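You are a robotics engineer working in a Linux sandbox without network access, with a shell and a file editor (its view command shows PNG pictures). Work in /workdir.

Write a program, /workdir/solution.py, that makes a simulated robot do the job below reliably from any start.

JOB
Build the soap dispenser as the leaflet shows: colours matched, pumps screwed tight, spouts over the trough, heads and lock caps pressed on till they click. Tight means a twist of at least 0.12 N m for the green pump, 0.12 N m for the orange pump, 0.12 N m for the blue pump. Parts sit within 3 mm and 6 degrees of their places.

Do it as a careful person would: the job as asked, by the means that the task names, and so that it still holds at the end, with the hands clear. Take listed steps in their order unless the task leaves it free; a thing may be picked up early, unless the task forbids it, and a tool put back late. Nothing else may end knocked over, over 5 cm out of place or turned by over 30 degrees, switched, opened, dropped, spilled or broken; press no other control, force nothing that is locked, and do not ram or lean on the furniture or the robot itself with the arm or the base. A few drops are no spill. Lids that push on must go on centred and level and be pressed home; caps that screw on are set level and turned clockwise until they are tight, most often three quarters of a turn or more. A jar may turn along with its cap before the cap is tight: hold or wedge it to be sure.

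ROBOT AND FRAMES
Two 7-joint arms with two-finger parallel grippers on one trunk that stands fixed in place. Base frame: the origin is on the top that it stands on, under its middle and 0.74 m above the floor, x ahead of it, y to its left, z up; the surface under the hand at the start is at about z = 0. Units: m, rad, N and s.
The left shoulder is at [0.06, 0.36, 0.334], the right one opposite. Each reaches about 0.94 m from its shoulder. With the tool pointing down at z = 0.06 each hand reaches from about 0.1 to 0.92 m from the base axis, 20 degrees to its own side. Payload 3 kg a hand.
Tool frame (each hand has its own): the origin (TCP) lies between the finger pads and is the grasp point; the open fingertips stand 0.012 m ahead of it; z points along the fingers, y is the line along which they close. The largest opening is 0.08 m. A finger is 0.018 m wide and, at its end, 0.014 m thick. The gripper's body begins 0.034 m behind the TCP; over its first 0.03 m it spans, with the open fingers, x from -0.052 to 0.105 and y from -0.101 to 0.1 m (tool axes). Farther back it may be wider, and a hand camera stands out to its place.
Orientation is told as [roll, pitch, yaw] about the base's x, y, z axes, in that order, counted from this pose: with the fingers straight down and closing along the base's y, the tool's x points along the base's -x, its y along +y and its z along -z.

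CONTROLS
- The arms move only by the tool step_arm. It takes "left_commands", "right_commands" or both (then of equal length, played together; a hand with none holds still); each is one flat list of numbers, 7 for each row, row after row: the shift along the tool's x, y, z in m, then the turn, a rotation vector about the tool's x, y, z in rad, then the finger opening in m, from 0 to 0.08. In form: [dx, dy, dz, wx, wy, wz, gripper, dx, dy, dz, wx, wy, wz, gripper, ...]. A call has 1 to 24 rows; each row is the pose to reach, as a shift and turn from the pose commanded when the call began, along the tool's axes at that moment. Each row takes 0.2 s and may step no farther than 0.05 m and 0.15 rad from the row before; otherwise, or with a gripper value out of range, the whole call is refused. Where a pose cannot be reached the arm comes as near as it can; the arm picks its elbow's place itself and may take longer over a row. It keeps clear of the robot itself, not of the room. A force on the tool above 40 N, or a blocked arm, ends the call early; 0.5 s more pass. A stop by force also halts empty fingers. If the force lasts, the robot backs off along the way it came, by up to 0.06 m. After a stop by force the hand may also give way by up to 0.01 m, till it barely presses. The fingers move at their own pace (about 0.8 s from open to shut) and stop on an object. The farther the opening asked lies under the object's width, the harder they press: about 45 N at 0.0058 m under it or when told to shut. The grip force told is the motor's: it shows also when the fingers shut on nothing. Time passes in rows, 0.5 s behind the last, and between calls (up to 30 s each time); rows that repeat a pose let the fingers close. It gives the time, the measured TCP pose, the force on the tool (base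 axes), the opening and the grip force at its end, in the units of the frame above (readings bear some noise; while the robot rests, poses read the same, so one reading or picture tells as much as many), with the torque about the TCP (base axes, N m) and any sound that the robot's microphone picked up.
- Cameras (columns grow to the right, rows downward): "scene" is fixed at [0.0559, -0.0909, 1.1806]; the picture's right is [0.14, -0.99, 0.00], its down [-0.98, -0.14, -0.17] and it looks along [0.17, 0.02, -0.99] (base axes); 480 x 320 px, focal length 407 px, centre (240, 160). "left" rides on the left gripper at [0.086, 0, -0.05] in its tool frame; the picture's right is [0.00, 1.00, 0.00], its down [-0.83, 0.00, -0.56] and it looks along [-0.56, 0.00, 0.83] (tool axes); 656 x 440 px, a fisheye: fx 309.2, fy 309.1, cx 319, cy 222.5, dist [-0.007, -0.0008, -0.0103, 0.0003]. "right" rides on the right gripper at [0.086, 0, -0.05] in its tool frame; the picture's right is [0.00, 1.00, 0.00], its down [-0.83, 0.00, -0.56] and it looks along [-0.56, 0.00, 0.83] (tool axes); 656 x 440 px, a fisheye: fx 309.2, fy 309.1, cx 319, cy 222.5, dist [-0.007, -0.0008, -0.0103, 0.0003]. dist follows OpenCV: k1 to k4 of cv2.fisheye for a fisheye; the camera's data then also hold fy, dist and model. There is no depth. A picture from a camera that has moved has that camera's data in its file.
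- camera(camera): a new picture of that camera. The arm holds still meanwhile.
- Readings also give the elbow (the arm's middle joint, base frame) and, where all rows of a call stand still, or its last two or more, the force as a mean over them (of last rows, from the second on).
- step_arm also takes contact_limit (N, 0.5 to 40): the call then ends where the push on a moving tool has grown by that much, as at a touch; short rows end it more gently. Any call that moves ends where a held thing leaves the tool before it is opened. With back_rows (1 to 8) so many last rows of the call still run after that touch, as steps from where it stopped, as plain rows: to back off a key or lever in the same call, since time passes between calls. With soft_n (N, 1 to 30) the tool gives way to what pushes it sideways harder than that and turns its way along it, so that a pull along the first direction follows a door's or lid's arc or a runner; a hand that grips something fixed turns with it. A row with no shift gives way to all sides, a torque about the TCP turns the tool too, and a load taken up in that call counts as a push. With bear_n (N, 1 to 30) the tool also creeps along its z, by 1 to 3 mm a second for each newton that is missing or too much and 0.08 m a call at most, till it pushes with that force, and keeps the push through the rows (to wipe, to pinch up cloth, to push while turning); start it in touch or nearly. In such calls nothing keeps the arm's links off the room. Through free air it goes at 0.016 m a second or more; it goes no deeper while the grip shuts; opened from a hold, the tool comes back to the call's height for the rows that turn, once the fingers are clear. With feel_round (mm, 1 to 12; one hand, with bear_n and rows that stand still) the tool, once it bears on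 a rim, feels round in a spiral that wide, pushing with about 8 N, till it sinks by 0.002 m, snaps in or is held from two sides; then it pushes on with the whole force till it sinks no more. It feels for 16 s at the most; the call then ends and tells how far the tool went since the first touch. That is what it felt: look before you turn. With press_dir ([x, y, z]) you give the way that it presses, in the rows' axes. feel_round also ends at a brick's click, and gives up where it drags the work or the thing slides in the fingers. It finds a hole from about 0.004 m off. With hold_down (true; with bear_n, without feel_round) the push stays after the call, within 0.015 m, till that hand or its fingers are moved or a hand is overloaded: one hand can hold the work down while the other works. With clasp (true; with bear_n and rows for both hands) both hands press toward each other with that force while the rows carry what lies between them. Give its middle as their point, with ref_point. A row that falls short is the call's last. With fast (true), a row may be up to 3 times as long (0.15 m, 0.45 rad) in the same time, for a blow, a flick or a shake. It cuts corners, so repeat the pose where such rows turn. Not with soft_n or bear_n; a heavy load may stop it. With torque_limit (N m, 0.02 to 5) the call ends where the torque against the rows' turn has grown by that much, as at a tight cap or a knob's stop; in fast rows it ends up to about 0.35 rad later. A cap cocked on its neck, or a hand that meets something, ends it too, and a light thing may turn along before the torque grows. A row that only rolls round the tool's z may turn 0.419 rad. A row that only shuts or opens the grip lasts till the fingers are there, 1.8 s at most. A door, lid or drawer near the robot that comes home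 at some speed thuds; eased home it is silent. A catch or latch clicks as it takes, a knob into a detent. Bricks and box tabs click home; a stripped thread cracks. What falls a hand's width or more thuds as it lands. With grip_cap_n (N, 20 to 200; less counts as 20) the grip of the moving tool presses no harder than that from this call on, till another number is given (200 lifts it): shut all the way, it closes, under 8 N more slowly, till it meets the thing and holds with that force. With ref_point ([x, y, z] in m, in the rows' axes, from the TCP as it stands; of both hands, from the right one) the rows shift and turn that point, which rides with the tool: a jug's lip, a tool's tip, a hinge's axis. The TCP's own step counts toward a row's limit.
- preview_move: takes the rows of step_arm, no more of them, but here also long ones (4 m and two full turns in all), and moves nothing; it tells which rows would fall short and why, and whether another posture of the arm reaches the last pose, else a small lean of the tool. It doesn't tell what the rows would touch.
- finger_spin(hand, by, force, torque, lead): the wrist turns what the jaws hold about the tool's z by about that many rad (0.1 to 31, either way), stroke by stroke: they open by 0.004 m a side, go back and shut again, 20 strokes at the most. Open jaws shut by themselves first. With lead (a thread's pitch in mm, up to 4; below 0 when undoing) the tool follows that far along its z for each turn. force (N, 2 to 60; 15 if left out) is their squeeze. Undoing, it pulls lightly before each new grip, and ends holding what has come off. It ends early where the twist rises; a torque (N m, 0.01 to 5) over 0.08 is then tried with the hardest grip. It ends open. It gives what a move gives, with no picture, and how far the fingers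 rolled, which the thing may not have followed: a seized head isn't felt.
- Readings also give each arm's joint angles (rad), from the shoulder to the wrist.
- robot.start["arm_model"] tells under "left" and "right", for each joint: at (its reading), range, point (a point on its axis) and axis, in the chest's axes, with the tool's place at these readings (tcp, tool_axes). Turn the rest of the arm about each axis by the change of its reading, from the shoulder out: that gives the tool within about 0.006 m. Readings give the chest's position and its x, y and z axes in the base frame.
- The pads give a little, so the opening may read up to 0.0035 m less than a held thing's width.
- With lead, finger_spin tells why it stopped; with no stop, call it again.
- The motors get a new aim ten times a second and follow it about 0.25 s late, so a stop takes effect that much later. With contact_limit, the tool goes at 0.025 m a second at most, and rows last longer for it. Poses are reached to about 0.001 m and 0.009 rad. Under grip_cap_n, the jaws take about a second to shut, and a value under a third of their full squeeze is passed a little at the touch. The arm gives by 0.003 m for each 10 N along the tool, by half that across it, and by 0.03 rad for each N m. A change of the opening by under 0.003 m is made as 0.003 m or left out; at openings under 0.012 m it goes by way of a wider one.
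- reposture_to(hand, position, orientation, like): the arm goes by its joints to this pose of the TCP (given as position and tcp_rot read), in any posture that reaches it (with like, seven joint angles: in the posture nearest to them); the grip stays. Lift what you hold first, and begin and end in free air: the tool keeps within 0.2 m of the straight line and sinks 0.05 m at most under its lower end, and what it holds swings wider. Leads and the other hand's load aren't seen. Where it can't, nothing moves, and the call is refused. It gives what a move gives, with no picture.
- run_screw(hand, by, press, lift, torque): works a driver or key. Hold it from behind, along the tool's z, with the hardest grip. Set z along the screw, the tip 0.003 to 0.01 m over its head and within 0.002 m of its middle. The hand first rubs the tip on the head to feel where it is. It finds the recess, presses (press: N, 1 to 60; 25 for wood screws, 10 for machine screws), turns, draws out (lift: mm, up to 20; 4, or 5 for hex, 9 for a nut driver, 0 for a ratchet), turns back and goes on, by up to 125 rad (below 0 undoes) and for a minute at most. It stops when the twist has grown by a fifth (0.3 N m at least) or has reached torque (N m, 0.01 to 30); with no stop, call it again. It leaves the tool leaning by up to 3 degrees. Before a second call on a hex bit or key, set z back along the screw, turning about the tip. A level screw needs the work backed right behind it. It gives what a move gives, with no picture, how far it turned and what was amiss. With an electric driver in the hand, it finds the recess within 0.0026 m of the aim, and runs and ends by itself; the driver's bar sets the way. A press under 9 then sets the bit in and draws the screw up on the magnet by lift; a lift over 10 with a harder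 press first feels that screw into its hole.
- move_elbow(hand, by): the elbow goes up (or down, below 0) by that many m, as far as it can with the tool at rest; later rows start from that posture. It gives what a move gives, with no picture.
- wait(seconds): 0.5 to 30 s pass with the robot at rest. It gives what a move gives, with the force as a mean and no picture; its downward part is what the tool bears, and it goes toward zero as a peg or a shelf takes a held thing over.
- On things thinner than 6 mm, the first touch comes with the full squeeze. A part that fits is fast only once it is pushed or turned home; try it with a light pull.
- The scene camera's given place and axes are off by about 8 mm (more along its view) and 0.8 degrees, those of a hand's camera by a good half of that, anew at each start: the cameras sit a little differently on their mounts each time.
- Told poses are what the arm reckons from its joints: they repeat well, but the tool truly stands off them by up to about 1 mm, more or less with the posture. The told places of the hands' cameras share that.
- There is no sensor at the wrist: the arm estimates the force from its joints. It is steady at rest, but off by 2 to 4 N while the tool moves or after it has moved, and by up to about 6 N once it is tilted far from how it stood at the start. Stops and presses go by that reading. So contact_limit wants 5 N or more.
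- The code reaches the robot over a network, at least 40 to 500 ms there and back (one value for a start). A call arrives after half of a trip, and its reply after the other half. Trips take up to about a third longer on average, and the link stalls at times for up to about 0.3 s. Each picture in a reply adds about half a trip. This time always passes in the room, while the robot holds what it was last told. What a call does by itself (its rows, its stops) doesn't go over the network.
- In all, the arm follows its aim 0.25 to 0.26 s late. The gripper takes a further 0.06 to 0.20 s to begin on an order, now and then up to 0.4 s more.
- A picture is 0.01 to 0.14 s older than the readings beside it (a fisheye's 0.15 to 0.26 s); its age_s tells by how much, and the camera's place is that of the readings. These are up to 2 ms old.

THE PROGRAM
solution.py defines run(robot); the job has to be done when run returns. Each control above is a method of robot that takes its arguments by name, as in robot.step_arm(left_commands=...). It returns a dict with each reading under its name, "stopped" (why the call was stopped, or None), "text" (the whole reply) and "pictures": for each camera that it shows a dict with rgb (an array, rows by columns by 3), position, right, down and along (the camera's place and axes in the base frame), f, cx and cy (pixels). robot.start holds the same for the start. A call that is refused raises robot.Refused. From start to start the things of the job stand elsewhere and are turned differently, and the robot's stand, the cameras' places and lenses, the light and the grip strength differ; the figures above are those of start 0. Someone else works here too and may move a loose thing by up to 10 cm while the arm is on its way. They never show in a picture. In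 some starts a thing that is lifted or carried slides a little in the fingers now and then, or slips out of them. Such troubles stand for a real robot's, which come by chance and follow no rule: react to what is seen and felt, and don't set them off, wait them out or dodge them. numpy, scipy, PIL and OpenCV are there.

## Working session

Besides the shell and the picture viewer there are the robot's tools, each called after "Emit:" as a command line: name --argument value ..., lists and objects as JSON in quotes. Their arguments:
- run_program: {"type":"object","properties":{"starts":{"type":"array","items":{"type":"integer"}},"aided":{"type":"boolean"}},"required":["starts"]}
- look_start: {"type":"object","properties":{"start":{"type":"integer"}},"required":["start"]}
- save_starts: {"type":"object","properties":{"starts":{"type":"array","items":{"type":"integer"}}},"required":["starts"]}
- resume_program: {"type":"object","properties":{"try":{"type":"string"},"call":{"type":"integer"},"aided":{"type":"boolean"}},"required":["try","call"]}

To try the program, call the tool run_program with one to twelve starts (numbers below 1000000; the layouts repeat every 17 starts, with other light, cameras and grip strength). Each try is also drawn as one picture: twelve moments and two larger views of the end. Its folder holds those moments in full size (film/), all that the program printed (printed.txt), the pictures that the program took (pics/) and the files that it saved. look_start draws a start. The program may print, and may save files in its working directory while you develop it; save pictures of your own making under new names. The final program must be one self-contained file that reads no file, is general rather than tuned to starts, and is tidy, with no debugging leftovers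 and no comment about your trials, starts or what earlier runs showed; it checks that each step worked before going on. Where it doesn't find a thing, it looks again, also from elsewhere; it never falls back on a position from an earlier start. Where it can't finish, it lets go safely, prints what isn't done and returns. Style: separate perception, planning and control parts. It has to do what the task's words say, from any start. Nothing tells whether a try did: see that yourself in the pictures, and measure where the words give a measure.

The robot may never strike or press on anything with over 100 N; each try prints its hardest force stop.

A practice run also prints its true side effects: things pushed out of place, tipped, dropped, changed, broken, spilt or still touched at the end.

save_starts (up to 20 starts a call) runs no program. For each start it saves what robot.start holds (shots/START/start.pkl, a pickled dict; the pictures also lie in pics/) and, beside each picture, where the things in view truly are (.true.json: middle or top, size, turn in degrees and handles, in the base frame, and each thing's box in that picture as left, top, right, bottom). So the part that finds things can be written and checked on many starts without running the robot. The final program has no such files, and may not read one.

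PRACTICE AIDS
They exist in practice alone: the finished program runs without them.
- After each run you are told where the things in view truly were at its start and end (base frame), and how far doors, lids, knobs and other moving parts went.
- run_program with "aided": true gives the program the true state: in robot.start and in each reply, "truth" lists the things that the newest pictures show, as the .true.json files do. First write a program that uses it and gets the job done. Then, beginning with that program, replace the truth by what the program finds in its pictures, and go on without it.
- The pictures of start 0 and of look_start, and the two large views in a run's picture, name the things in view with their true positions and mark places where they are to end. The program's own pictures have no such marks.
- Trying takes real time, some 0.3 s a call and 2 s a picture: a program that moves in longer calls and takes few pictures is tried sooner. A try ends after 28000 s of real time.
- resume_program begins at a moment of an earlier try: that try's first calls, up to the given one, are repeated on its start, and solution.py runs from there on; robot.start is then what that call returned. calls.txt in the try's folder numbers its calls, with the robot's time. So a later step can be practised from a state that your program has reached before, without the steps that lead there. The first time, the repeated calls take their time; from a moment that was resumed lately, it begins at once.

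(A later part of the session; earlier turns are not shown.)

```bash
cd /workdir && cat src/g_plan.py
```

```text
# ======================================================================================
# Planning: free space, postures, paths and transfers
# ======================================================================================

# Balls that cover the arm: link, centre in the link's frame, radius (mm).
BALLS = np.array([
    (0, 0, 0, 25, 88), (0, 0, 0, 70, 88), (0, 0, 0, 140, 74), (1, 0, 0, -130, 65), (1, 0, -30, -60, 65),
    (1, 0, -70, 0, 64), (1, 0, 0, 0, 64), (2, 0, 0, 70, 64), (2, 0, -60, 35, 62), (2, 0, -120, 0, 62),
    (2, 0, -180, 0, 62), (3, 0, 0, -90, 60), (3, 40, 25, -45, 58), (3, 83, 55, 0, 58), (4, 0, 0, 0, 58),
    (4, 0, 0, 55, 58), (4, -40, 45, 25, 58), (4, -83, 95, 0, 60), (5, 0, 0, -230, 60), (5, 0, 40, -180, 50),
    (5, 0, 75, -130, 38), (5, 0, 85, -75, 40), (5, 0, 80, 0, 54), (5, 0, 30, 0, 54), (6, 0, 0, 0, 54),
    (6, 45, 0, 0, 50), (6, 88, 35, 0, 50), (6, 88, -12, 0, 50), (7, 0, 0, 70, 48)])
BALL_LINKS, BALL_CENTRES, BALL_RADII = BALLS[:, 0], MM * BALLS[:, 1:4], MM * BALLS[:, 4]
TRUNK_BALLS, MOVING_BALLS, WRIST_BALLS, ARM_BALLS = slice(0, 10), slice(5, None), slice(20, None), slice(0, 21)

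# The plates of the arms, and the foot and the pole of the scene camera.
ROBOT_FITTINGS = Boxes.spanning(
    [((-0.095, 0.08), (side * 0.265, side * 0.455), (0, 0.025)) for side in (-1, 1)]
    + [((-0.045, 0.045), (-0.045, 0.045), (0, 0.06)), ((-0.06, 0.035), (-0.035, 0.035), (0, 0.092)),
       ((-0.1, 0.076), (-0.028, 0.028), (0.09, 0.111)), ((-0.2, 0.022), (-0.028, 0.028), (0.1, 0.3)),
       ((-0.25, 0), (-0.035, 0.035), (0.3, 1.2))])
ROBOT_FEET = Boxes.joined([ROBOT_FITTINGS, Boxes.spanning([((-0.03, 0.13), (side * 0.285, side * 0.435), (0, 0.1)) for side in (-1, 1)])])

FINGER_GAP = 0.0008     # least room at work: for the fingers,
PALM_GAP = 0.0025       # for the rest of the hand,
LINK_GAP = 0.02         # and for the arm
SELF_GAP = 0.0145       # between the parts of one arm
OTHER_GAP = 0.03        # between the two arms
TRAVEL_GAP = 0.025      # room wanted round the hand and its load on the way
JOINT_SLACK = 0.05
AGILITY = 0.035
ROLL = 0.02             # how far a part may settle after it is laid down
PARK = np.array([0, -0.55, 0, -1.75, 0, 1.2, math.pi / 4])
PEER = np.array([0, -0.4, 0, -1.9, 0, 0.95, math.pi / 4])
DOWNWARD = 0.6          # pitch of the tool at which its camera looks straight down


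def ball_centres(frames):
    links = frames[..., BALL_LINKS, :3, :]
    return (links[..., :3] @ BALL_CENTRES[:, :, None])[..., 0] + links[..., 3]


def ball_gap(centres, radii, other_centres, other_radii):
    apart = np.linalg.norm(centres[..., :, None, :] - other_centres[..., None, :, :], axis=-1)
    return (apart - radii[:, None] - other_radii).min((-1, -2))


def arm_balls(postures):
    """Centres and radii of the balls that cover both arms."""
    return np.vstack([np.c_[ball_centres(ARMS[hand].frames(postures[hand])), BALL_RADII] for hand in HANDS])


def walls(ahead, left):
    return Boxes.spanning([((ahead, 2), (-2, 2), (0, 2)), ((-2, 2), (left, 2), (0, 2))])


def blanket(height, beyond=-2):
    """A layer that stands for whatever may be on the table."""
    return Boxes.spanning([((beyond, 2), (-2, 2), (-1, height))])


class Space:
    """The free space of one arm among the given things, above the given height and beside the other arm."""

    def __init__(self, world, hand, things, above=0.0, other_posture=PARK):
        self.arm = ARMS[hand]
        self.posture = world.postures[hand]
        frames = ARMS[OTHER[hand]].frames(other_posture)
        self.other_centres = ball_centres(frames)
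        room = [blanket(above), ROBOT_FITTINGS, world.room, hand_boxes(WIDEST).at(frames[-1]).grown(0.01)]
        self.obstacles = Boxes.joined(room + [thing.hull for thing in things])

    def gap(self, boxes, tools, enough=TRAVEL_GAP):
        """Room round boxes that ride with the tool, at each of the tool's poses."""
        return boxes.at(np.asarray(tools)).gaps_to(self.obstacles, enough).min(-1)

    def lets_work(self, tools, opening):
        return self.gap(PALM, tools, 0.01).min() > PALM_GAP and self.gap(fingers(opening), tools, 0.003).min() > FINGER_GAP

    def arm_gap(self, frames, boxes):
        """Room to spare round the links, and between the parts of the robot."""
        centres = ball_centres(frames)
        moving, radii = centres[..., MOVING_BALLS, :], BALL_RADII[MOVING_BALLS]
        low, high = self.obstacles.bounds()
        cloud, margin = moving.reshape(-1, len(radii), 3), radii[:, None] + LINK_GAP + 0.03
        within = (low[:, None] < cloud.max(0) + margin) & (high[:, None] > cloud.min(0) - margin)
        near = self.obstacles[within.all(2).any(1)]
        to_room = (near.gaps_to_points(moving).min(-1, initial=1) - radii).min(-1) - LINK_GAP
        hand = boxes.at(frames[..., -1, :, :])
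        to_hand = (hand.gaps_to_points(centres[..., ARM_BALLS, :]).min(-1) - BALL_RADII[ARM_BALLS]).min(-1) - SELF_GAP
        to_trunk = ball_gap(centres[..., WRIST_BALLS, :], BALL_RADII[WRIST_BALLS], centres[..., TRUNK_BALLS, :], BALL_RADII[TRUNK_BALLS])
        other_radii = BALL_RADII + np.where(BALL_LINKS > 0, OTHER_GAP, SELF_GAP)
        to_other = np.minimum((hand.gaps_to_points(self.other_centres).min(-1) - other_radii).min(-1),
                              ball_gap(moving, radii, self.other_centres, other_radii))
        return np.minimum.reduce([to_room, to_hand, to_trunk - SELF_GAP, to_other])

    def strain(self, postures):
        """How awkward the postures are: near a joint's limit, stretched out, folded up or twisted."""
        slack = np.maximum(self.arm.slack(postures), 0.01)
        stretch, fold = np.maximum(postures[..., 3] + 1.5, 0), np.maximum(-2.8 - postures[..., 3], 0)
        return 0.04 / slack + 1.2 * stretch ** 2 + 8 * fold + 0.08 * postures[..., 2] ** 2 + 0.08 * postures[..., 4] ** 2

    def course(self, tools, boxes=PALM, postures=None):
        """The easiest way for the arm to carry the tool through the poses: its cost and its posture at each."""
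        tools = densely(tools)
        postures = self.arm.postures(tools[0]) if postures is None else postures
        postures = postures[self.arm.slack(postures) > JOINT_SLACK]
        postures = postures[np.argsort(self.strain(postures))]
        tracks = postures[::max(1, len(postures) // 40), None]
        for tool in tools[1:]:
            if len(tracks):
                postures, reached = self.arm.follow(tracks[:, -1], tool)
                good = reached & (self.arm.slack(postures) > JOINT_SLACK) & (postures[:, 3] < -0.55)
                good &= np.abs(postures - tracks[:, -1]).max(1) < 0.5
                tracks = np.concatenate([tracks, postures[:, None]], 1)[good]
        costs = self.strain(tracks).max(1) + 0.05 * np.abs(tracks[:, -1] - self.posture).max(1)
        best = None
        for first in range(0, len(tracks), 8):
            some = np.argsort(costs)[first:first + 8]
            if best and costs[some[0]] > best[0]:
                break
            frames = self.arm.frames(tracks[some])
            for index, gap, agility in zip(some, self.arm_gap(frames, boxes).min(1), self.arm.agility(frames).min(1)):
                cost = costs[index] + 15 * max(0, 0.03 - gap) + 30 * max(0, 2 * AGILITY - agility)
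                if gap > 0 and agility > AGILITY and (not best or cost < best[0]):
                    best = cost, tracks[index]
        return best

    def detours(self, goal):
        """Random postures through which a path may lead: beside the straight way, and with the tool near its ends."""
        ends = np.array([self.posture, goal])
        vias = ends[0] + RANDOM.uniform(-0.3, 1.3, (250, 1)).clip(0, 1) * (ends[1] - ends[0])
        vias += RANDOM.uniform(0, 1, (250, 1)) * (PARK - vias) * (0.3, 1, 0.5, 1, 0.5, 1, 0.1)
        vias += RANDOM.uniform(0, 0.4, (250, 1)) * RANDOM.normal(size=(250, 7))
        jacobians = self.arm.jacobian(self.arm.frames(ends))
        for steps in (np.linalg.pinv(jacobians, 0.03)[..., :3], np.linalg.pinv(jacobians[:, :3] * (np.arange(7) < 4), 0.03)):
            near_ends = ends[:, None] + RANDOM.normal((0, 0, 0.1), 0.08, (2, 40, 3)) @ steps.swapaxes(1, 2)
            vias = np.vstack([vias, *near_ends])
        return vias[self.arm.slack(vias) > np.minimum(0.08, self.arm.slack(ends).min() - 0.01)]

    def path(self, goal, boxes, above):
        """Postures that lead by straight joint moves from the present one to the goal, or None.

        The arm keeps above the given height. Where an end lacks room or height, the way may lack as much near that end.
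        """
        def rooms(frames):
            tools, balls = frames[:, -1], (ball_centres(frames)[..., 2] - BALL_RADII)[:, MOVING_BALLS]
            return (np.c_[self.gap(boxes, tools), boxes.at(tools).bounds()[0][..., 2].min(1) - above],
                    np.c_[self.arm_gap(frames, boxes), balls.min(1) - LINK_GAP - above])

        ends = self.arm.frames(np.array([self.posture, goal]))
        hand_ends, link_ends = rooms(ends)
        hand_ends -= 0.3 * np.abs(hand_ends) + 0.001
        link_least = np.minimum(0, link_ends.min(0) - 0.002)
        agility = min(AGILITY, 0.7 * self.arm.agility(ends).min())

        def free(postures):
            frames = self.arm.frames(postures)
            away = np.linalg.norm(frames[:, None, -1, :3, 3] - ends[:, -1, :3, 3], axis=2)
            hand_least = np.minimum((hand_ends + 0.1 * away[..., None]).min(1), TRAVEL_GAP - 0.001)
            hand_rooms, link_rooms = rooms(frames)
            return (hand_rooms > hand_least).all(1) & (link_rooms > link_least).all(1) & (self.arm.agility(frames) > agility)

        @functools.cache
        def linked(i, j):
            count = 2 + int(np.abs(nodes[i] - nodes[j]).sum() / 0.04)
            postures = np.linspace(nodes[i], nodes[j], count)
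            return free(postures[count // 8::max(1, count // 4)]).all() and free(postures).all()

        nodes = np.array([self.posture, goal])
        if linked(0, 1):
            return [goal]
        vias = self.detours(goal)
        nodes = np.vstack([nodes, vias[free(vias)]])
        lengths = np.linalg.norm(nodes[:, None] - nodes, axis=2) + 0.3
        for _ in range(1500):
            total, before = csgraph.dijkstra(lengths, indices=0, return_predecessors=True)
            if np.isinf(total[1]):
                break
            route = [1]
            while route[0]:
                route.insert(0, before[route[0]])
            blocked = next((step for step in zip(route, route[1:]) if not linked(*sorted(step))), None)
            if blocked is None:
                return list(nodes[route[1:]])
            lengths[blocked] = lengths[blocked[::-1]] = 0
        return None


def densely(tools, step=0.02, turn=0.2):
    """The poses with more between them, on straight lines."""
    dense = [tools[0]]
    for a, b in zip(tools, tools[1:]):
        count = math.ceil(max(distance(a, b) / step, angle_between(a, b) / turn, 0.01))
        dense += between(a, b, np.arange(1, count + 1) / count)
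    return dense


def hand_boxes(opening, part=None, held=None):
    """Boxes round the hand and round the part that it holds, in the tool's frame."""
    return Boxes.joined([PALM, fingers(opening)] + ([part.kind.shape.hull.at(held)] if part else []))


@dataclass
class Load:
    """A part in a hand."""
    part: Thing
    grip: Grip
    held: np.ndarray        # the part's pose in the tool's frame
    origin: np.ndarray      # where it was taken from


@dataclass
class Visit:
    """How the hand comes to a part's place: the tool's poses from there outward, and the posture at the last."""
    place: np.ndarray
    tools: list
    posture: np.ndarray
    cost: float
    short: float = 0.0      # the part is let go that far over its place


@dataclass
class Transfer:
    """One carry of a part, to its seat or to a free spot of the table."""
    part: Thing
    hand: str
    grip: Grip
    take: Visit
    leave: Visit = None
    seats: bool = False

    @property
    def cost(self):
        return self.grip.cost + self.take.cost + (self.leave.cost if self.leave else 0)


def ways_out(tool, rise, boxes):
    """Ways from a working pose into free air, with their costs: straight up, on along the fingers, over the clutter."""
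    clear = raised(tool, rise + 0.006)
    back = -tool[:3, 2]
    steps = ((0.04, 0), (0, 0.04), (0.07, 0), (0.1, 0), (0.14, 0), (0.02, 0))
    for index, (along, up) in enumerate(steps):
        bend = shifted(clear, along * back + (0, 0, up))
        lacking = max(0, CLUTTER + TRAVEL_GAP - boxes.at(bend).bounds()[0][:, 2].min())
        for rest in sorted({lacking, lacking + 0.04, lacking / 2, 0}):
            yield 0.02 * index + 4 * abs(rest - lacking), [tool, clear, bend, raised(bend, rest)]


def visit(space, part, places, held, opening, rise):
    """The best visit to one of the places, for a part that lies at held in the tool's frame."""
    loaded = hand_boxes(opening, part, held)
    outer = Boxes.joined([loaded, fingers(WIDEST)])
    load = part.kind.shape.hull.at(held)
    working = np.array(places) @ inverse(held)
    palm_gaps, finger_gaps = space.gap(PALM, working, 0.015), space.gap(fingers(opening), working, 0.003)
    crowding = 25 * (0.015 - palm_gaps) + 100 * (0.003 - finger_gaps)
    fitting = np.flatnonzero((palm_gaps > PALM_GAP) & (finger_gaps > FINGER_GAP))
    reached = [(crowding[index] + course[0], index) for index in fitting for course in [space.course([working[index]], loaded)] if course]
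    best = None
    for least, index in sorted(reached)[:6]:
        if best and least + 0.15 > best.cost:
            break
        costs, ways = zip(*ways_out(working[index], rise, outer))
        rooms = space.gap(outer, [way[-1] for way in ways])
        costs = costs + 40 * (TRAVEL_GAP - rooms) + crowding[index]
        for cost, room, tools in sorted(zip(costs, rooms, ways), key=lambda option: option[0]):
            if best and cost > best.cost:
                break
            if room > 0.008 and space.lets_work(densely(tools, 0.01), opening):
                course = space.gap(load, densely(tools[1:], 0.01)[1:], 0.003).min() > 0.001 and space.course(tools, loaded)
                if course:
                    if not best or cost + course[0] < best.cost:
                        best = Visit(places[index], tools, course[1][-1], cost + course[0])
                    break
    return best


def spaces_among(world, things):
    return {hand: Space(world, hand, things) for hand in HANDS}


def taking(space, part, start, grip):
    """The best visit that takes the part at start with this grip, or None."""
    held = inverse(grip.tool)
    if (space.arm.hand, grip) in part.failed or PALM.gaps_to(part.kind.shape.hull.at(held), 0.01).min() < PALM_GAP:
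        return None
    places = [place @ grip.landing @ held for place in alike(part, start)]
    return visit(space, part, places, held, grip.open, max(part.kind.lift, part.kind.entry * part.askew))
< truncated lines 290-327 >
...tures):
            rated.append((min(room, space.arm_gap(space.arm.frames(postures), PALM).max()), grip))
    return list(dict.fromkeys(grip for room, grip in sorted(rated, key=lambda option: -option[0]) if room > 0))[:30]


def free_grips(space, part, count=4000):
    """Grips from any side, on any two opposite faces, that have room where the part lies. Central and deep ones cost less."""
    hull, middle, found = part.kind.shape.hull, part.kind.shape.outline.poses[0][:3, 3], []
    for axis, width, low, high in part.kind.pinches:
        points, backs = MM * RANDOM.uniform(low, high, (count, 3)), RANDOM.uniform(0, 8 * MM, count)
        across = pose(turn=((0, 0, math.pi / 2), (0, 0, 0), (math.pi / 2, 0, 0))[axis])
        tools = np.array([pose(point) @ across @ planar(yaw=math.pi * (index % 2)) @ pose(turn=(0, angle, 0)) @ planar(z=-back)
                          for index, (point, back, angle) in enumerate(zip(points, backs, RANDOM.uniform(0, 2 * math.pi, count)))])
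        turned = np.array(part.kind.symmetries)[RANDOM.integers(part.kind.turns, size=count)] @ tools
        grip = Grip(None, width * MM, ROUGH)
        rooms = np.minimum(room_for(space, part.pose @ turned, grip.open),
                           hand_boxes(grip.width + 2 * MM).at(tools).gaps_to(hull, 0.01).min(-1) * 20)
        costs = ROUGH + 20 * np.linalg.norm(points - middle, axis=1) + 100 * backs + 150 * np.maximum(0.008 - rooms, 0)
        found += [replace(grip, tool=tools[index], cost=costs[index]) for index in np.flatnonzero(rooms > 0)[:150]]
    return found


def leaving(space, part, place, grip, held, rise):
    """The best visit that leaves the part at the place, or a little over it where the fingers need the room."""
    for short in sorted({0, part.kind.fall}):
        leave = visit(space, part, alike(part, raised(place, short)), held, grip.open, max(rise - short, 0.004))
        if leave:
            return replace(leave, place=raised(leave.place, -short), short=short)
    return None


class Seating:
    """The ways to carry a part to its seat in one grip, among the given things."""

    def __init__(self, world, part, things):
        self.part, self.goal, self.spaces = part, world.goal(part), spaces_among(world, things)
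        self.leave = functools.cache(self._leave)

    def _leave(self, hand, grip):
        return leaving(self.spaces[hand], self.part, self.goal, grip, inverse(grip.tool), self.part.kind.entry)

    def _reached_with(self, grips):
        return any((hand, grip) not in self.part.failed and self.leave(hand, grip) for grip in grips for hand in HANDS)

    def grips(self):
        """The grips worth trying: the usual ones, or odd ones where those do not reach the seat; none if it is shut off."""
        grips = self.part.kind.fine_grips
        if not self._reached_with(grips):
            grips = odd_grips(self.spaces, self.part, raised(self.goal, self.part.kind.fall), False)
        return sorted(grips, key=lambda grip: grip.cost) if self._reached_with(grips) else []

    def cheapest(self, start):
        """The cheapest way from start, or None."""
        best = None
        for grip, hand in itertools.product(self.grips, HANDS):
            if best and grip.cost + 0.2 > best.cost:
                break
            take = self.leave(hand, grip) and taking(self.spaces[hand], self.part, start, grip)
            way = take and Transfer(self.part, hand, grip, take, self.leave(hand, grip), True)
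            if way and (not best or way.cost < best.cost):
                best = way
        return best


def easiest_takes(world, part, things, count, grips=None):
    ways = itertools.islice(takes(spaces_among(world, things), part, part.pose, grips or part.kind.grips), count)
    return sorted(ways, key=lambda way: way.cost)


def ease(world, part, things):
    return min([way.cost for way in easiest_takes(world, part, things, 2)], default=np.inf)


def at_its_turn(world, part):
    """The other things as they will stand once all parts before this one are seated."""
    earlier = world.parts[:world.parts.index(part)]
    return [replace(other, pose=world.goal(other)) for other in earlier] + world.besides(part, *earlier)


def can_rest(part, grip, rest):
    """Whether the hand keeps clear of the table when it holds the part in this rest."""
    tools = np.array(alike(part, raised(rest, part.kind.fall))) @ grip.tool
    palm, tips = (boxes.at(tools).bounds()[0][..., 2].min(1) for boxes in (PALM, fingers(grip.open)))
    return np.any((palm > PALM_GAP) & (tips > FINGER_GAP))


def free_spots(world, part, hand, rest):
    """Places on the table for the part to rest so, far from everything else and handy for the hand; the best first."""
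    low, high = np.maximum(world.table[0] + 0.15, (0.14, -0.75)), np.minimum(world.table[1] - 0.15, (0.62, 0.75))
    yaws = np.arange(0, 2 * math.pi / (1 if tilt_of(rest) else part.kind.turns), math.pi / 4)
    spots = np.array([planar(x, y, 0, yaw) for x in np.arange(low[0], high[0], 0.04)
                      for y in np.arange(low[1], high[1], 0.04) for yaw in yaws])
    low, high = part.kind.shape.outline.at(rest).bounds()
    column = Boxes.spanning(np.c_[low[0], high[0] + (0, 0, 0.1)])
    others = Boxes.joined([ROBOT_FEET] + [thing.hull for thing in world.besides(part)])
    room = column.at(spots).gaps_to(others, 0.12)[:, 0]
    reach = np.linalg.norm(spots[:, :2, 3] - ARMS[hand].base[:2, 3], axis=1)
    onward = np.linalg.norm(spots[:, :2, 3] - world.stand.pose[:2, 3], axis=1)
    costs = 4 * np.maximum(np.abs(reach - 0.45) - 0.12, 0) + onward - 12 * room
    chosen = []
    for index in np.argsort(costs):
        if room[index] > 0.03 and all(distance(spots[index], spot) + 0.1 * angle_between(spots[index], spot) > 0.07 for spot in chosen):
            chosen.append(spots[index])
            yield spots[index] @ rest
            if len(chosen) == max(20, 5 * len(yaws)):
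                return


class Relaying:
    """The ways to set a part down on a free spot, from which it can go on to its seat.

    It is stood upright if that can be done. A plate, or a part that was found toppled, may be laid down instead.
    """

    def __init__(self, world, part, origin):
        self.world, self.part = world, part
        self.spaces = spaces_among(world, world.besides(part))
        self.seating = Seating(world, part, at_its_turn(world, part))
        self.uprights = [UPRIGHT] * (part.kind is not PUMP)
        self.lays = part.kind.lays * (part.kind is PLATE or tilt_of(origin) > 0.6)
        self.any_rests = (*self.uprights, *part.kind.lays, *part.kind.falls)
        self.stands_up = functools.cache(lambda hand, grip: self.upright(hand, grip, inverse(grip.tool)))

    def usable(self, grips, rests):
        return [grip for grip in grips if any(can_rest(self.part, grip, rest) for rest in rests)]

    def _visits(self, hand, grip, held, rests):
        """Visits to the free spots: the easy ones as they come, then the others."""
        hard = []
        for rest in rests:
            for place in free_spots(self.world, self.part, hand, rest) if can_rest(self.part, grip, rest) else ():
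                leave = leaving(self.spaces[hand], self.part, place, grip, held, 0)
                if leave and leave.cost < 2.5:
                    yield leave
                elif leave:
                    hard.append(leave)
        yield from sorted(hard, key=lambda leave: leave.cost)[:4]

    def upright(self, hand, grip, held, limit=np.inf):
        """A visit that leaves the part upright where it can be seated for less than the limit, or None."""
        for leave in self._visits(hand, grip, held, self.uprights):
            onward = self.seating.cheapest(leave.place)
            if onward and onward.cost < limit:
                # A plate that is held by its ends would turn in the fingers at a touch, and topple.
                return replace(leave, short=max(leave.short, 0.7 * MM * (self.part.kind is PLATE and grip.width > 0.01)))
        return None

    def lying(self, hand, grip, held):
        """A visit that lays the part down where another grip can stand it up or seat it, or None."""
        righting = self.usable(self.part.kind.grips, self.uprights)
        for leave in self._visits(hand, grip, held, self.lays):
            place = settled(self.part, leave.place, ROLL)
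            ways = takes(self.spaces, self.part, place, righting)
            if any(way.take.cost < 2 and self.stands_up(way.hand, way.grip) for way in ways) or self.seating.cheapest(place):
                return leave
        return None

    def anyhow(self, hand, grip, held):
        """A visit that leaves the part in the open in any way, a different one each time; or None."""
        leaves = list(itertools.islice(self._visits(hand, grip, held, self.any_rests), 6))
        return leaves[RANDOM.integers(len(leaves))] if leaves else None


def relay(world, part, limit=np.inf, grips=None, anyhow=False):
    """A way to bring the part out into the open, or None."""
    relaying = Relaying(world, part, part.pose)
    stages = [(relaying.uprights, functools.partial(relaying.upright, limit=limit)),
              (relaying.lays * math.isinf(limit), relaying.lying), (relaying.any_rests * anyhow, relaying.anyhow)]
    for rests, leave in stages:
        usable = relaying.usable(grips or part.kind.grips, rests)
        for way in easiest_takes(world, part, world.besides(part), 12, usable)[:5] if usable and relaying.seating.grips else ():
            way.leave = leave(way.hand, way.grip, inverse(way.grip.tool))
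            if way.leave:
                return way
    return None


def hemmed_in(world, part):
    """A way to bring a part out into the open that none of the usual grips can take, or None."""
    spaces = spaces_among(world, world.besides(part))
    grips = odd_grips(spaces, part, part.pose, True) + (free_grips(spaces[HANDS[0]], part) if part.handled else [])
    return relay(world, part, grips=grips, anyhow=part.handled) if grips else None


def near(thing, other, reach):
    return thing.kind.shape.outline.at(thing.pose).gaps_to(other.kind.shape.outline.at(other.pose), reach)[0] < reach


def next_transfer(world, part):
    """The next carry on the way to seating the part, or None.

    A later part that the growing dispenser would shut in is fetched out first. A part that cannot go to its seat
    in one grip is set down in the open. If no hand can get at it or at its seat, a neighbour is.
    """
    loose = [other for other in world.parts if other is not part and other.loose]
    for other in loose:
        if near(other, world.stand, 0.12):
            later = ease(world, other, at_its_turn(world, other))
            now = ease(world, other, world.besides(other)) if later > 2 else later
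            way = hemmed_in(world, other) if np.isinf(now) else later > now + 1.5 and relay(world, other)
            if way:
                return way
    seating = Seating(world, part, world.besides(part))
    way = seating.cheapest(part.pose)
    if way and way.cost < way.take.cost + ROUGH:
        return way
    way = relay(world, part, way.cost - way.take.cost - 1 if way else np.inf) or way
    cramped = part if seating.grips else replace(part, pose=seating.goal)
    neighbours = sorted((other for other in loose if near(other, cramped, 0.1)), key=lambda other: distance(other.pose, cramped.pose))
    return way or next(filter(None, (relay(world, other) for other in neighbours)), None) or hemmed_in(world, part)


def placing(world, hand, load, seats):
    """Where a load goes: to its seat if that is wanted and can be done, or else to a free spot, or back."""
    part, grip, held, relaying = load.part, load.grip, load.held, Relaying(world, load.part, load.origin)
    space = relaying.spaces[hand]
    seat = seats and not grip.rough and leaving(space, part, world.goal(part), grip, held, part.kind.entry)
    leave = (seat or relaying.upright(hand, grip, held) or relaying.lying(hand, grip, held)
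             or leaving(space, part, load.origin, grip, held, part.kind.lift) or relaying.anyhow(hand, grip, held))
    return Transfer(part, hand, grip, None, leave, bool(seat))


@dataclass
class Stance:
    """How a hand works straight down on a seated part: the tool's poses from there upward, and its sweep to each side."""
    hand: str
    tools: list
    posture: np.ndarray
    sweep: float


def stance(world, part, height, opening, sweeps):
    """The easiest stance with the tool that high over the part's seat, or None."""
    best, boxes = (np.inf, None), hand_boxes(opening)
    for hand, space in spaces_among(world, world.besides(part)).items():
        for sweep, yaw in itertools.product(sweeps, np.radians(np.arange(0, 360, 30))):
            tool = world.goal(part) @ planar(z=height, yaw=yaw) @ TOOL_DOWN
            tools = [tool @ planar(yaw=sweep), tool @ planar(yaw=-sweep), tool @ planar(z=-0.06)]
            course = space.lets_work(densely(tools), opening) and space.course(tools, boxes)
            cost = course and course[0] + 2 * (sweeps[0] - sweep) - 100 * space.gap(fingers(opening), densely(tools), 0.008).min()
            if course and cost < best[0]:
                best = cost, Stance(hand, [tool, tools[-1]], course[1][-1], sweep)
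    return best[1]


def sight(point, ray, yaw, pitch, mount):
    """The tool's pose at which the point lies at the end of the ray, which is told in the camera's frame."""
    tool = planar(yaw=yaw) @ pose(turn=(0, pitch, 0)) @ TOOL_DOWN
    return shifted(tool, point - apply(tool @ mount, ray))


def vantages(world, hands, point, distances, count, taken=()):
    """Hands and postures that show the point from as many different sides as possible, in a handy order.

    A hand with a load looks past it.
    """
    options = []
    for hand in hands:
        space, boxes, mount = Space(world, hand.name, world.things, CLUTTER + 0.015), hand.boxes, hand.camera.mount
        ray = unit(np.array([0.7 if hand.load else 0, 0, 1]))
        for yaw, pitch in itertools.product(np.radians(np.arange(-135, 181, 45) + RANDOM.uniform(-15, 15)), (0, DOWNWARD)):
            for away in distances:
                tool = sight(point, away * ray, yaw, pitch, mount)
                course = space.gap(boxes, [tool])[0] >= TRAVEL_GAP and space.course([tool], boxes)
                if course:
                    options.append((course[0] + 3 * away, hand.name, course[1][-1], tool @ mount))
                    break
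    chosen = []
    while options and len(chosen) < count:
        eyes = [*taken, *(option[3] for option in chosen)]
        novelty = [min([angle_between(eye, other) + 4 * distance(eye, other) for other in eyes], default=0) - cost
                   for cost, _, _, eye in options]
        chosen.append(options.pop(np.argmax(novelty)))
    return [(hand, posture) for _, hand, posture, _ in sorted(chosen, key=lambda option: (option[1], option[2][6]))]
```

```bash
cd /workdir && cat src/j_job.py
```

```text
# ======================================================================================
# The job: building the dispenser
# ======================================================================================

ATTEMPTS = 12
GOES_ON = {PUMP: BOTTLE, HEAD: PUMP}
LEAD = 0.0032 / (2 * math.pi)       # of a pump's thread, for each radian
THREAD = 11.0                       # a pump is not expected to be tight before it has turned that far
LEAN = math.radians(2.2)            # a plate that seems to lean more may sink against the side of its slot
CLOSE = (0.2, 0.26, 0.33)           # distances for a close look
TIGHT = 0.4                         # well over the twist that is asked, since its reading is coarse


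def corrected(tools, first):
    """The poses, moved together so that they begin at first."""
    return [first @ inverse(tools[0]) @ tool for tool in tools]


def far_apart(a, b):
    return distance(a, b) > 8 * MM or angle_between(a, b) > 0.15


def screwed(tool, turn):
    return tool @ planar(z=LEAD * turn, yaw=turn)


def lost(part):
    """The trouble that a part is not seen where it should be. One that has been handled may have toppled."""
    if part.handled:
        part.on, part.askew, part.fast = None, True, False
    return Trouble(f"the {part} is not where it should be")


class Builder:
    """Carries out the steps of the leaflet and checks each of them."""

    def __init__(self, robot):
        self.robot, self.world = robot, World()
        self.crew = Crew(robot, self.world)
        self.scout = Scout(self.world, self.crew)

    def build(self):
        self.scout.calibrate(self.scout.learn_room())
        self.scout.survey(recalibrate=True)
        for part in self.world.parts:
            for attempt in range(ATTEMPTS):
                try:
                    if attempt:
                        self.recover(afresh=attempt % 2 == 0)
                    self.install(part)
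                    break
                except Trouble as trouble:
                    print(f"{part}: {trouble}")
            else:
                return

    def install(self, part):
        for _ in range(10):
            if not part.seated:
                self.carry(part)
            elif not part.fast:
                (self.screw if part.kind is PUMP else self.tap_home if part.kind.proud else self.inspect)(part)
            if part.done:
                return
        raise Trouble("it does not get to its seat")

    def recover(self, afresh):
        """Gets the hands clear and finds out what has changed. To begin afresh, a load is set down first."""
        for hand in self.crew:
            hand.retreat()
        hand = self.crew.loaded
        if hand:
            part, grip = hand.load.part, hand.load.grip
            if self.scout.seek_stand(hand) and not afresh:
                return
            self.set_down()
            part.failed.add((hand.name, grip))
        self.scout.survey()

    def set_down(self):
        for _ in range(3):
            hand = self.crew.loaded
            if hand:
                self.put(placing(self.world, hand.name, hand.load, False))

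    def carry(self, part):
        """One carry that brings the part nearer to its seat."""
        world, hand = self.world, self.crew.loaded
        if world.stand.pose is None or part.pose is None:
            raise Trouble("it is nowhere to be seen")
        if hand:
            self.put(placing(world, hand.name, hand.load, hand.load.part is part))
            return
        way = next_transfer(world, part)
        if not way:
            part.failed.clear()
            raise Trouble("no hand can get at it")
        try:
            if not self.take(way):
                return
        except Blocked:
            way.part.failed.add((way.hand, way.grip))
            if self.crew.hands[way.hand].stopped != OUT_OF_REACH:
                raise
        else:
            self.put(way)

    def take(self, way):
        """Picks the part up. Tells whether it did: one that is not quite where it was thought to be needs a new plan."""
        world, part, believed = self.world, way.part, way.part.pose
        hand = self.crew.hands[way.hand]
        views = self.scout.views_of(part.pose[:3, 3], CLOSE, 2, [hand]) if part.askew and part.handled else []
        views.append(self.crew.bring(way.hand, way.take.posture).look())
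        if part.on:
            sighted(world, part.on, views)
        if not sighted(world, part, views):
            raise lost(part)
        if far_apart(part.pose, believed):
            return False
        hand.open_to(way.grip.open)
        hand.way_out = [part.pose @ inverse(believed) @ tool for tool in way.take.tools]
        if not hand.creep(*hand.way_out[-1:1:-1]):
            raise Blocked("something is in the way")
        if not examine(world, part, views + [hand.look()]):
            raise lost(part)
        if far_apart(part.pose, believed):
            return False
        tools = hand.way_out = [part.pose @ inverse(believed) @ tool for tool in way.take.tools]
        to_table = fingers(way.grip.open).at(tools[0]).bounds()[0][:, 2].min() < 1.5 * MM
        free = hand.creep(tools[1]) and hand.creep(raised(tools[0], -2 * MM * to_table), gently=to_table)
        if not free and distance(hand.pose, tools[0]) > 2.5 * MM:
            raise Blocked("something is in the way")
        if not hand.close_on(part, way.grip):
            hand.open_to(way.grip.open)
            raise Blocked("the fingers missed it")
        if not hand.retreat():
            hand.let_go()
            hand.way_out, part.askew = tools, True
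            raise Blocked(f"the {part} does not come free")
        return True

    def aim(self, hand, way, closely):
        """Looks at the part in the fingers and at its seat. Gives the part's place and the tool's pose for it."""
        world, part, place, view = self.world, way.part, way.leave.place, hand.look()
        hand.load.held = fit_in_hand(world, part, hand.load.held, view).pose
        if way.seats:
            if not (confirm(world, world.stand, [view], 1, or_hide=True) if closely else
                    sighted(world, world.stand, [self.look_past_load(hand) if part.kind in (TROUGH, BAR) else view])):
                raise Trouble("the stand is not where it was")
            place = world.goal(part, place)
            if closely and part.kind in GOES_ON:
                below = world.part(GOES_ON[part.kind], part.colour)
                confirm(world, below, [view], 0.7)
                place[:2, 3] = below.pose[:2, 3]
        return place, place @ inverse(hand.load.held)

    def look_past_load(self, hand):
        """A long part in the hand hides the stand, unless the hand steps aside."""
        space, here = Space(self.world, hand.name, self.world.things), hand.aim
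        for side in (0.06, -0.06, 0):
            aside = shifted(here, side * self.world.stand.pose[:3, 1])
            if space.gap(hand.boxes, [aside])[0] > 0.01 and space.course([here, aside], hand.boxes, hand.posture[None]):
                break
        hand.move(aside)
        return hand.look()

    def put(self, way):
        """Brings the part in the hand to its place and lets go of it, unless that needs a new plan."""
        world, part, kind, leave = self.world, way.part, way.part.kind, way.leave
        if not leave:
            raise Trouble(f"there is no room to set the {part} down")
        hand = self.crew.bring(way.hand, leave.posture)
        place, tool = self.aim(hand, way, closely=False)
        if far_apart(raised(tool, leave.short), leave.tools[0]):
            return
        hand.way_out = corrected(leave.tools, raised(tool, leave.short))
        above = min(kind.entry, 0.021) + 0.004 if way.seats else leave.short + 0.008
        if not hand.creep(*hand.way_out[-1:0:-1], raised(tool, above)):
            above = hand.pose[2, 3] - tool[2, 3] + 0.004
            if above > kind.entry + 0.016 or not hand.move(raised(tool, above)):
                raise Trouble("something is in the way")
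        place, tool = self.aim(hand, way, closely=True)
        low, high = kind.shape.outline.bounds()
        hand.steer(raised(tool, above), apply(hand.load.held, [(low[0, 0], 0, 0), (high[0, 0], 0, 0)]))
        hand.creep(raised(hand.aim, (leave.short or -0.005) - above), gently=True)
        if way.seats:
            self.seat(hand, leave.short)
        hand.way_out = corrected(leave.tools, hand.aim)
        hand.let_go()
        part.pose, part.on = (place, world.stand) if way.seats else (settled(part, place, ROLL), None)
        part.failed.clear()
        self.check(hand, part)

    def seat(self, hand, short):
        """Feels the part into its seat if it has touched down on a rim, and presses it home if it clicks in."""
        part = hand.load.part

        def height():
            return part.pose[2, 3] - part.seat[2, 3] - part.kind.proud - short

        rim = min(part.kind.entry - part.kind.proud - short, part.kind.snag)
        for _ in range(3):
            before = height()
            if before < min(0.003, rim / 3) or hand.clicked:
                break
            hand.bear(10, feel_round=4)
            if height() > before - 1.5 * MM:
                break
        if part.kind in (CAP, HEAD):
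            for force in (15, 22, 30, 30):
                if not hand.clicked and height() < rim + 4 * MM:
                    hand.bear(force)
            part.fast = hand.clicked
        if not part.fast and height() > 0.6 * rim:
            raise Trouble("it does not go into its seat")
        if short and height() < -MM:
            hand.move(raised(hand.aim, -height()))

    def check(self, hand, part):
        """Leaves a part that was just let go, and makes sure that it has stayed where it was put."""
        hand.move(*hand.way_out[1:3])
        views = [hand.look()]
        hand.retreat()
        if not part.seated:
            if not sighted(self.world, part, views):
                raise lost(part)
        elif not part.kind.proud:
            self.inspect(part, views, [hand])
        elif not part.fast:
            self.find_seated(part, views)

    def inspect(self, part, views=(), hands=None):
        """Looks from several sides whether a part sits well. One that is caught on a rim or leans is to be set anew."""
        world = self.world
        views = [*views, *self.scout.views_of(part.pose[:3, 3], CLOSE, 3 - len(views), hands, unlike=views)]
        if not views or not sighted(world, world.stand, views):
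            raise Trouble("the stand is not where it was")
        place = fit_in_seat(world, part, views)
        if place is None:
            raise lost(part)
        part.fast = sits(world, part, place) and (part.kind is not PLATE or tilt_of(place) < LEAN)
        if not part.fast:
            print(f"{part}: it does not sit well")
            part.pose, part.on, part.askew = place, None, True

    def find_seated(self, part, views):
        """The pose of a part that is on its seat and is yet to be pressed or screwed home."""
        place = fit_in_seat(self.world, part, views)
        if place is None or not sits(self.world, part, place):
            raise lost(part)
        return place

    def work_on(self, part, height, opening, sweeps):
        """Brings a hand over a seated part. Gives the hand, the tool's pose for its work, and its sweep."""
        world, believed = self.world, self.world.stand.pose
        plan = stance(world, part, height, opening, sweeps)
        if not plan:
            raise Trouble("no hand can get at it")
        hand = self.crew.bring(plan.hand, plan.posture)
        views = [hand.look()]
        if not sighted(world, world.stand, views) or far_apart(world.stand.pose, believed):
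            raise Trouble("the stand is not where it was")
        tool = world.stand.pose @ inverse(believed) @ plan.tools[0]
        tool[:2, 3] = self.find_seated(part, views)[:2, 3]
        hand.open_to(opening)
        hand.way_out = corrected(plan.tools, tool)
        return hand, tool, plan.sweep

    def tap_home(self, part):
        """Presses a cap or a head home with the shut fingertips, harder than a push with a set force can."""
        top = part.kind.shape.outline.bounds()[1][0, 2]
        hand, tool, _ = self.work_on(part, top + FINGER_AHEAD, 0, [0])
        hand.clicked = False
        hand.creep(raised(tool, -0.003))
        for depth in (0.007, 0.01, 0.013):
            if not hand.clicked:
                hand.move(raised(hand.pose, -depth), step=0.002)
        part.fast = hand.clicked or hand.pose[2, 3] < tool[2, 3] + part.kind.proud / 2
        hand.retreat()
        if not part.fast:
            raise Trouble("it does not click home")

    def screw(self, pump):
        """Turns the pump clockwise, stroke by stroke, till the twist is high and stays so."""
        opening = 0.042
        hand, tool, sweep = self.work_on(pump, 0.019, opening, [0.9, 0.6, 0.35])
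        start, slack, tight = screwed(tool, -sweep), [], False
        hand.move(raised(start, 0.04))
        try:
            for count in range(math.ceil(THREAD / sweep) + 2):
                if not (hand.move(start) if count else hand.creep(start)):
                    raise Trouble("something is in the way")
                hand.open_to(0)
                if not hand.spans(pump.kind.grips[0].width):
                    raise Trouble("the fingers missed it")
                tight = self.stroke(hand, 2 * sweep, slack, TIGHT if pump.turned + 2 * sweep > THREAD else 2 * TIGHT)
                pump.turned += angle_between(start, hand.pose)
                hand.open_to(opening)
                if tight:
                    break
        finally:
            hand.open_to(opening)
            hand.way_out = [raised(hand.aim, 0.06)]
        hand.retreat()
        if not tight:
            raise Trouble("it turns without getting tight")
        place = fit_in_seat(self.world, pump, [hand.look()]) if pump.turned < THREAD else None
        if place is not None and place[2, 3] > pump.seat[2, 3] + pump.kind.proud / 2:
            raise Trouble("it binds before it is down")
        pump.fast = True

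    @staticmethod
    def stroke(hand, turn, slack, limit):
        """Turns what the hand grips; where it resists, in small steps. Tells whether the twist passes the limit and stays up.

        The readings of the twist that were taken without a load are gathered in slack.
        """
        def twist_after(step):
            hand.play([screwed(hand.aim, step)] * 2)
            return hand.torque[2] - np.mean(slack)

        start, twists = hand.aim, []
        slack.append(hand.torque[2])
        if hand.move(screwed(start, turn), torque_limit=0.2):
            slack.append(hand.torque[2])
        while len(twists) < 7 and angle_between(start, hand.aim) < turn - 0.05:
            twists.append(twist_after(0.07))
            if max(sum(twists[-count:]) / math.sqrt(count) for count in (1, 2, 3)) > limit:
                if twists[-1] > 1.5 * TIGHT or twist_after(0.03) + twist_after(0.03) > 1.3 * TIGHT:
                    return True
        return False

    def finish(self):
        """Leaves nothing in the hands, takes them out of the way and tells what is not done."""
        for step in (self.set_down, self.crew.park):
            try:
                step()
            except (Trouble, self.robot.Refused) as trouble:
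                print(trouble)
        missing = [str(part) for part in self.world.parts if not part.done]
        print("not done: " + ", ".join(missing) if missing else "the dispenser is built")


def run(robot):
    builder = Builder(robot)
    try:
        builder.build()
    except (Trouble, robot.Refused) as trouble:
        print(trouble)
    builder.finish()
```

```bash
cd /workdir && cat src/h_control.py; sed -n 288,330p src/g_plan.py; ls runs/041_start82/pics
```

```text
# ======================================================================================
# Control: one hand's moves, grip and camera
# ======================================================================================

SWING = np.array([0.9] * 6 + [2.0])     # longest move of each joint in one call
TOUCH = 8                               # force that counts as a touch
OUT_OF_REACH = "out of reach"


class Trouble(Exception):
    """A step did not go as planned."""


class Blocked(Trouble):
    """The hand does not get to where it was meant to go."""


def floats(values):
    return [float(value) for value in np.ravel(values)]


class Hand:
    """Drives one arm and keeps its latest readings."""

    def __init__(self, robot, world, name):
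        self.robot, self.world, self.name = robot, world, name
        self.arm = ARMS[name]
        self.camera = None
        self.load = None
        self.way_out = []       # poses that lead from the place of work into free air
        self.clicked = False
        self._read(robot.start)
        self.aim = self.pose
        self.opening = min(WIDEST, self.width)

    def _read(self, reply):
        def reading(key):
            return reply[f"{self.name}_{key}"]

        self.pose = pose(reading("position"), Rotation.from_euler("xyz", reading("tcp_rot")).as_rotvec()) @ TOOL_DOWN
        self.force, self.torque = np.array(reading("contact_force")), np.array(reading("torque"))
        self.width = reading("gripper_width")
        self.world.postures[self.name] = self.arm.from_readings(np.array(reading("joint angles")))
        self.stopped = reply.get("stopped") or OUT_OF_REACH * (OUT_OF_REACH in reply.get("text", ""))
        self.clicked |= any(sound in (reply.get("heard") or "") for sound in ("snap", "click"))
        if self.stopped:
            self.aim = self.pose
        if self.load:
            self._mind_load()

    def _mind_load(self):
        part = self.load.part
        part.pose = self.pose @ self.load.held
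        if "left the tool" in self.stopped or not self.spans(self.load.grip.width):
            part.pose = raised(part.pose, -part.hull.bounds()[0][:, 2].min())
            part.in_hand, part.askew, self.load = False, True, None
            raise Trouble(f"the {part} has slipped out of the fingers")

    @property
    def posture(self):
        return self.world.postures[self.name]

    @property
    def boxes(self):
        return hand_boxes(self.width, self.load.part, self.load.held) if self.load else hand_boxes(self.width)

    def play(self, tools, **options):
        """Runs the tool through the poses, one row each. Tells whether it got to the end."""
        for first in range(0, len(tools), 24):
            steps = [inverse(self.aim) @ tool for tool in tools[first:first + 24]]
            rows = [[*step[:3, 3], *turn_of(step), self.opening] for step in steps]
            reply = self.robot.step_arm(**{f"{self.name}_commands": floats(rows)}, **options)
            self.aim = self.aim @ pose(steps[-1][:3, 3], turn_of(steps[-1]))
            self._read(reply)
            if self.stopped:
                return False
        return True

    def move(self, *tools, step=0.025, **options):
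        return self.play(densely([self.aim, *tools], step, 0.12)[1:], **options)

    def open_to(self, opening):
        if opening != self.opening:
            self.opening = opening
            self.play([self.aim])

    def creep(self, *tools, gently=False):
        """Moves on till the first touch; gently where one is expected. Tells whether there was none."""
        return self.move(*tools, step=0.0025 if gently else 0.008, contact_limit=TOUCH)

    def steer(self, tool, points):
        """Goes to the pose, and makes up for sticking joints till the points, which ride with the tool, are in line."""
        self.move(tool)
        for _ in range(3):
            if np.linalg.norm((apply(self.pose, points) - apply(tool, points))[:, :2], axis=1).max() < 0.5 * MM:
                break
            self.move(*between(self.aim, tool @ inverse(self.pose) @ self.aim, [0.6]))

    def bear(self, force, **options):
        """Pushes straight down for a second."""
        self.play([self.aim] * 5, bear_n=force, press_dir=floats(-self.aim[2, :3]), **options)
        self.aim = self.pose

    def retreat(self):
        """Goes on along the way out, if it is still on it, and opens empty fingers. Tells whether it got to the end."""
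        free = self.move(*[tool for tool in self.way_out if tool[2, 3] > self.pose[2, 3] + MM])
        self.way_out = []
        if free and not self.load:
            self.open_to(WIDEST)
        return free

    def spans(self, width):
        """Whether the shut fingers have something of that width between them."""
        return max(0.3 * width, width - 6 * MM) < self.width < width + 3 * MM

    def close_on(self, part, grip):
        """Shuts the fingers, which centre and square the part between them. Tells whether they hold it."""
        self.open_to(0)
        if self.spans(grip.width):
            meant = inverse(grip.tool)
            off = (inverse(self.pose) @ part.pose - meant)[:3, 3] * (1, 0, 1)
            self.load = Load(part, grip, shifted(meant, off * (np.linalg.norm(off) < 3 * MM)), part.pose)
            part.in_hand, part.handled, part.on, part.askew, self.clicked = True, True, None, False, False
        return part.in_hand

    def let_go(self):
        load, self.load = self.load, None
        load.part.in_hand = False
        self.open_to(load.grip.open)

    def swing(self, posture, split=True):
        """A straight move of the joints. One that is refused is tried in halves, and then as a move of the tool."""
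        tool = self.arm.tool(posture)
        angles = Rotation.from_matrix((tool @ TOOL_DOWN)[:3, :3]).as_euler("xyz")
        try:
            reply = self.robot.reposture_to(hand=self.name, position=floats(tool[:3, 3]), orientation=floats(angles),
                                            like=floats(self.arm.to_readings(posture)))
        except self.robot.Refused:
            if split:
                self.swing((self.posture + posture) / 2, False)
                self.swing(posture, False)
            else:
                self.move(*self.arm.tool(np.linspace(self.posture, posture, 6)[1:]))
        else:
            self.aim = tool
            self._read(reply)
        if self.stopped:
            raise Blocked(f"the {self.name} arm was stopped on its way: {self.stopped}")

    def route(self, posture):
        """A path round everything that is known, and over the clutter if there is one; or None."""
        space = Space(self.world, self.name, self.world.things, other_posture=self.world.postures[OTHER[self.name]])
        return space.path(posture, self.boxes, CLUTTER) or space.path(posture, self.boxes, 0)

    def travel(self, posture):
        self.retreat()
        path = self.route(posture)
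        if not path and self.pose[2, 3] < 0.3 and self.creep(raised(self.aim, 0.05)):
            path = self.route(posture)
        if not path:
            raise Blocked(f"the {self.name} arm finds no free path")
        for goal in path:
            count = math.ceil(np.abs((goal - self.posture) / SWING).max())
            for stop in np.linspace(self.posture, goal, count + 1)[1:]:
                self.swing(stop)

    def look(self):
        self._read(self.robot.wait(seconds=0.5))
        picture = self.robot.camera(camera=self.name)["pictures"][self.name]
        if self.camera is None:
            axes = Rotation.from_matrix(np.c_[picture["right"], picture["down"], picture["along"]])
            self.camera = Camera(inverse(self.pose) @ pose(picture["position"], axes.as_rotvec()), np.zeros(2))
        load = self.load and self.load.part.kind.shape.hull.at(self.load.held)
        return View(picture, self.pose, self.width, self.camera, arm_balls(self.world.postures), load)


class Crew:
    """Both hands. Only one of them is away from its parking posture at a time."""

    def __init__(self, robot, world):
        self.hands = {name: Hand(robot, world, name) for name in HANDS}

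    def __iter__(self):
        return iter(self.hands.values())

    @property
    def loaded(self):
        return next((hand for hand in self if hand.load), None)

    def park(self, names=HANDS):
        for name in names:
            if np.abs(self.hands[name].posture - PARK).max() > 0.05:
                self.hands[name].travel(PARK)

    def bring(self, name, posture):
        self.park([OTHER[name]])
        self.hands[name].travel(posture)
        return self.hands[name]
    places = [place @ grip.landing @ held for place in alike(part, start)]
    return visit(space, part, places, held, grip.open, max(part.kind.lift, part.kind.entry * part.askew))


def takes(spaces, part, start, grips):
    """The ways to take the part at start, the plainest grips first."""
    for grip, hand in itertools.product(sorted(grips, key=lambda grip: grip.cost), HANDS):
        take = taking(spaces[hand], part, start, grip)
        if take:
            yield Transfer(part, hand, grip, take)


def varied(grip, turn, rough):
    """A grip near the given one. A rough one may also be askew and off centre."""
    spare = min(abs(grip.drag) + 0.003, (WIDEST - grip.width - 0.008) / 2)
    rise, shift, tilt, slew, drag = RANDOM.uniform(-1, 1, 5) * (0.002, 0.004, 0.11, 0.13 * rough, 0.005 * rough)
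    tool = turn @ raised(grip.tool, rise) @ pose((shift, 0, 0), (0, tilt, 0))
    return Grip(tool, grip.width, max(grip.cost, ROUGH * rough), np.clip(grip.drag + drag, -spare, spare), slew)


def room_for(space, tools, opening):
    """Room to spare round the hand at each of the tool's poses; that round the fingers counts more."""
    feet = arm_balls({hand: PARK for hand in HANDS})[np.tile(BALL_LINKS == 0, 2)]
    return np.minimum.reduce([(PALM.at(tools).gaps_to_points(feet[:, :3]).min(-1) - feet[:, 3]).min(-1) - SELF_GAP,
                              space.gap(PALM, tools) - PALM_GAP, 4 * (space.gap(fingers(opening), tools) - FINGER_GAP)])


def odd_grips(spaces, part, place, rough):
    """For a cramped place: the roomiest of many grips that lie between the usual ones."""
    fitting, rated = [], []
    for usual in part.kind.grips if rough else part.kind.fine_grips:
        odd = [varied(usual, turn, rough) for turn in part.kind.symmetries * (240 // part.kind.turns)]
        tools = np.array([place @ grip.landing for grip in odd])
        rooms = room_for(spaces[HANDS[0]], tools, usual.open)
        fitting += [(rooms[index], odd[index], tools[index]) for index in np.flatnonzero(rooms > 0)[:40]]
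    for index, space in itertools.product(RANDOM.permutation(len(fitting))[:400], spaces.values()):
        room, grip, tool = fitting[index]
        postures = space.arm.postures(tool, 40)
        postures = postures[space.arm.slack(postures) > JOINT_SLACK]
        if len(postures):
            rated.append((min(room, space.arm_gap(space.arm.frames(postures), PALM).max()), grip))
    return list(dict.fromkeys(grip for room, grip in sorted(rated, key=lambda option: -option[0]) if room > 0))[:30]

1190_scene.json
1190_scene.png
1191_right.json
1191_right.png
1192_left.json
1192_left.png
```

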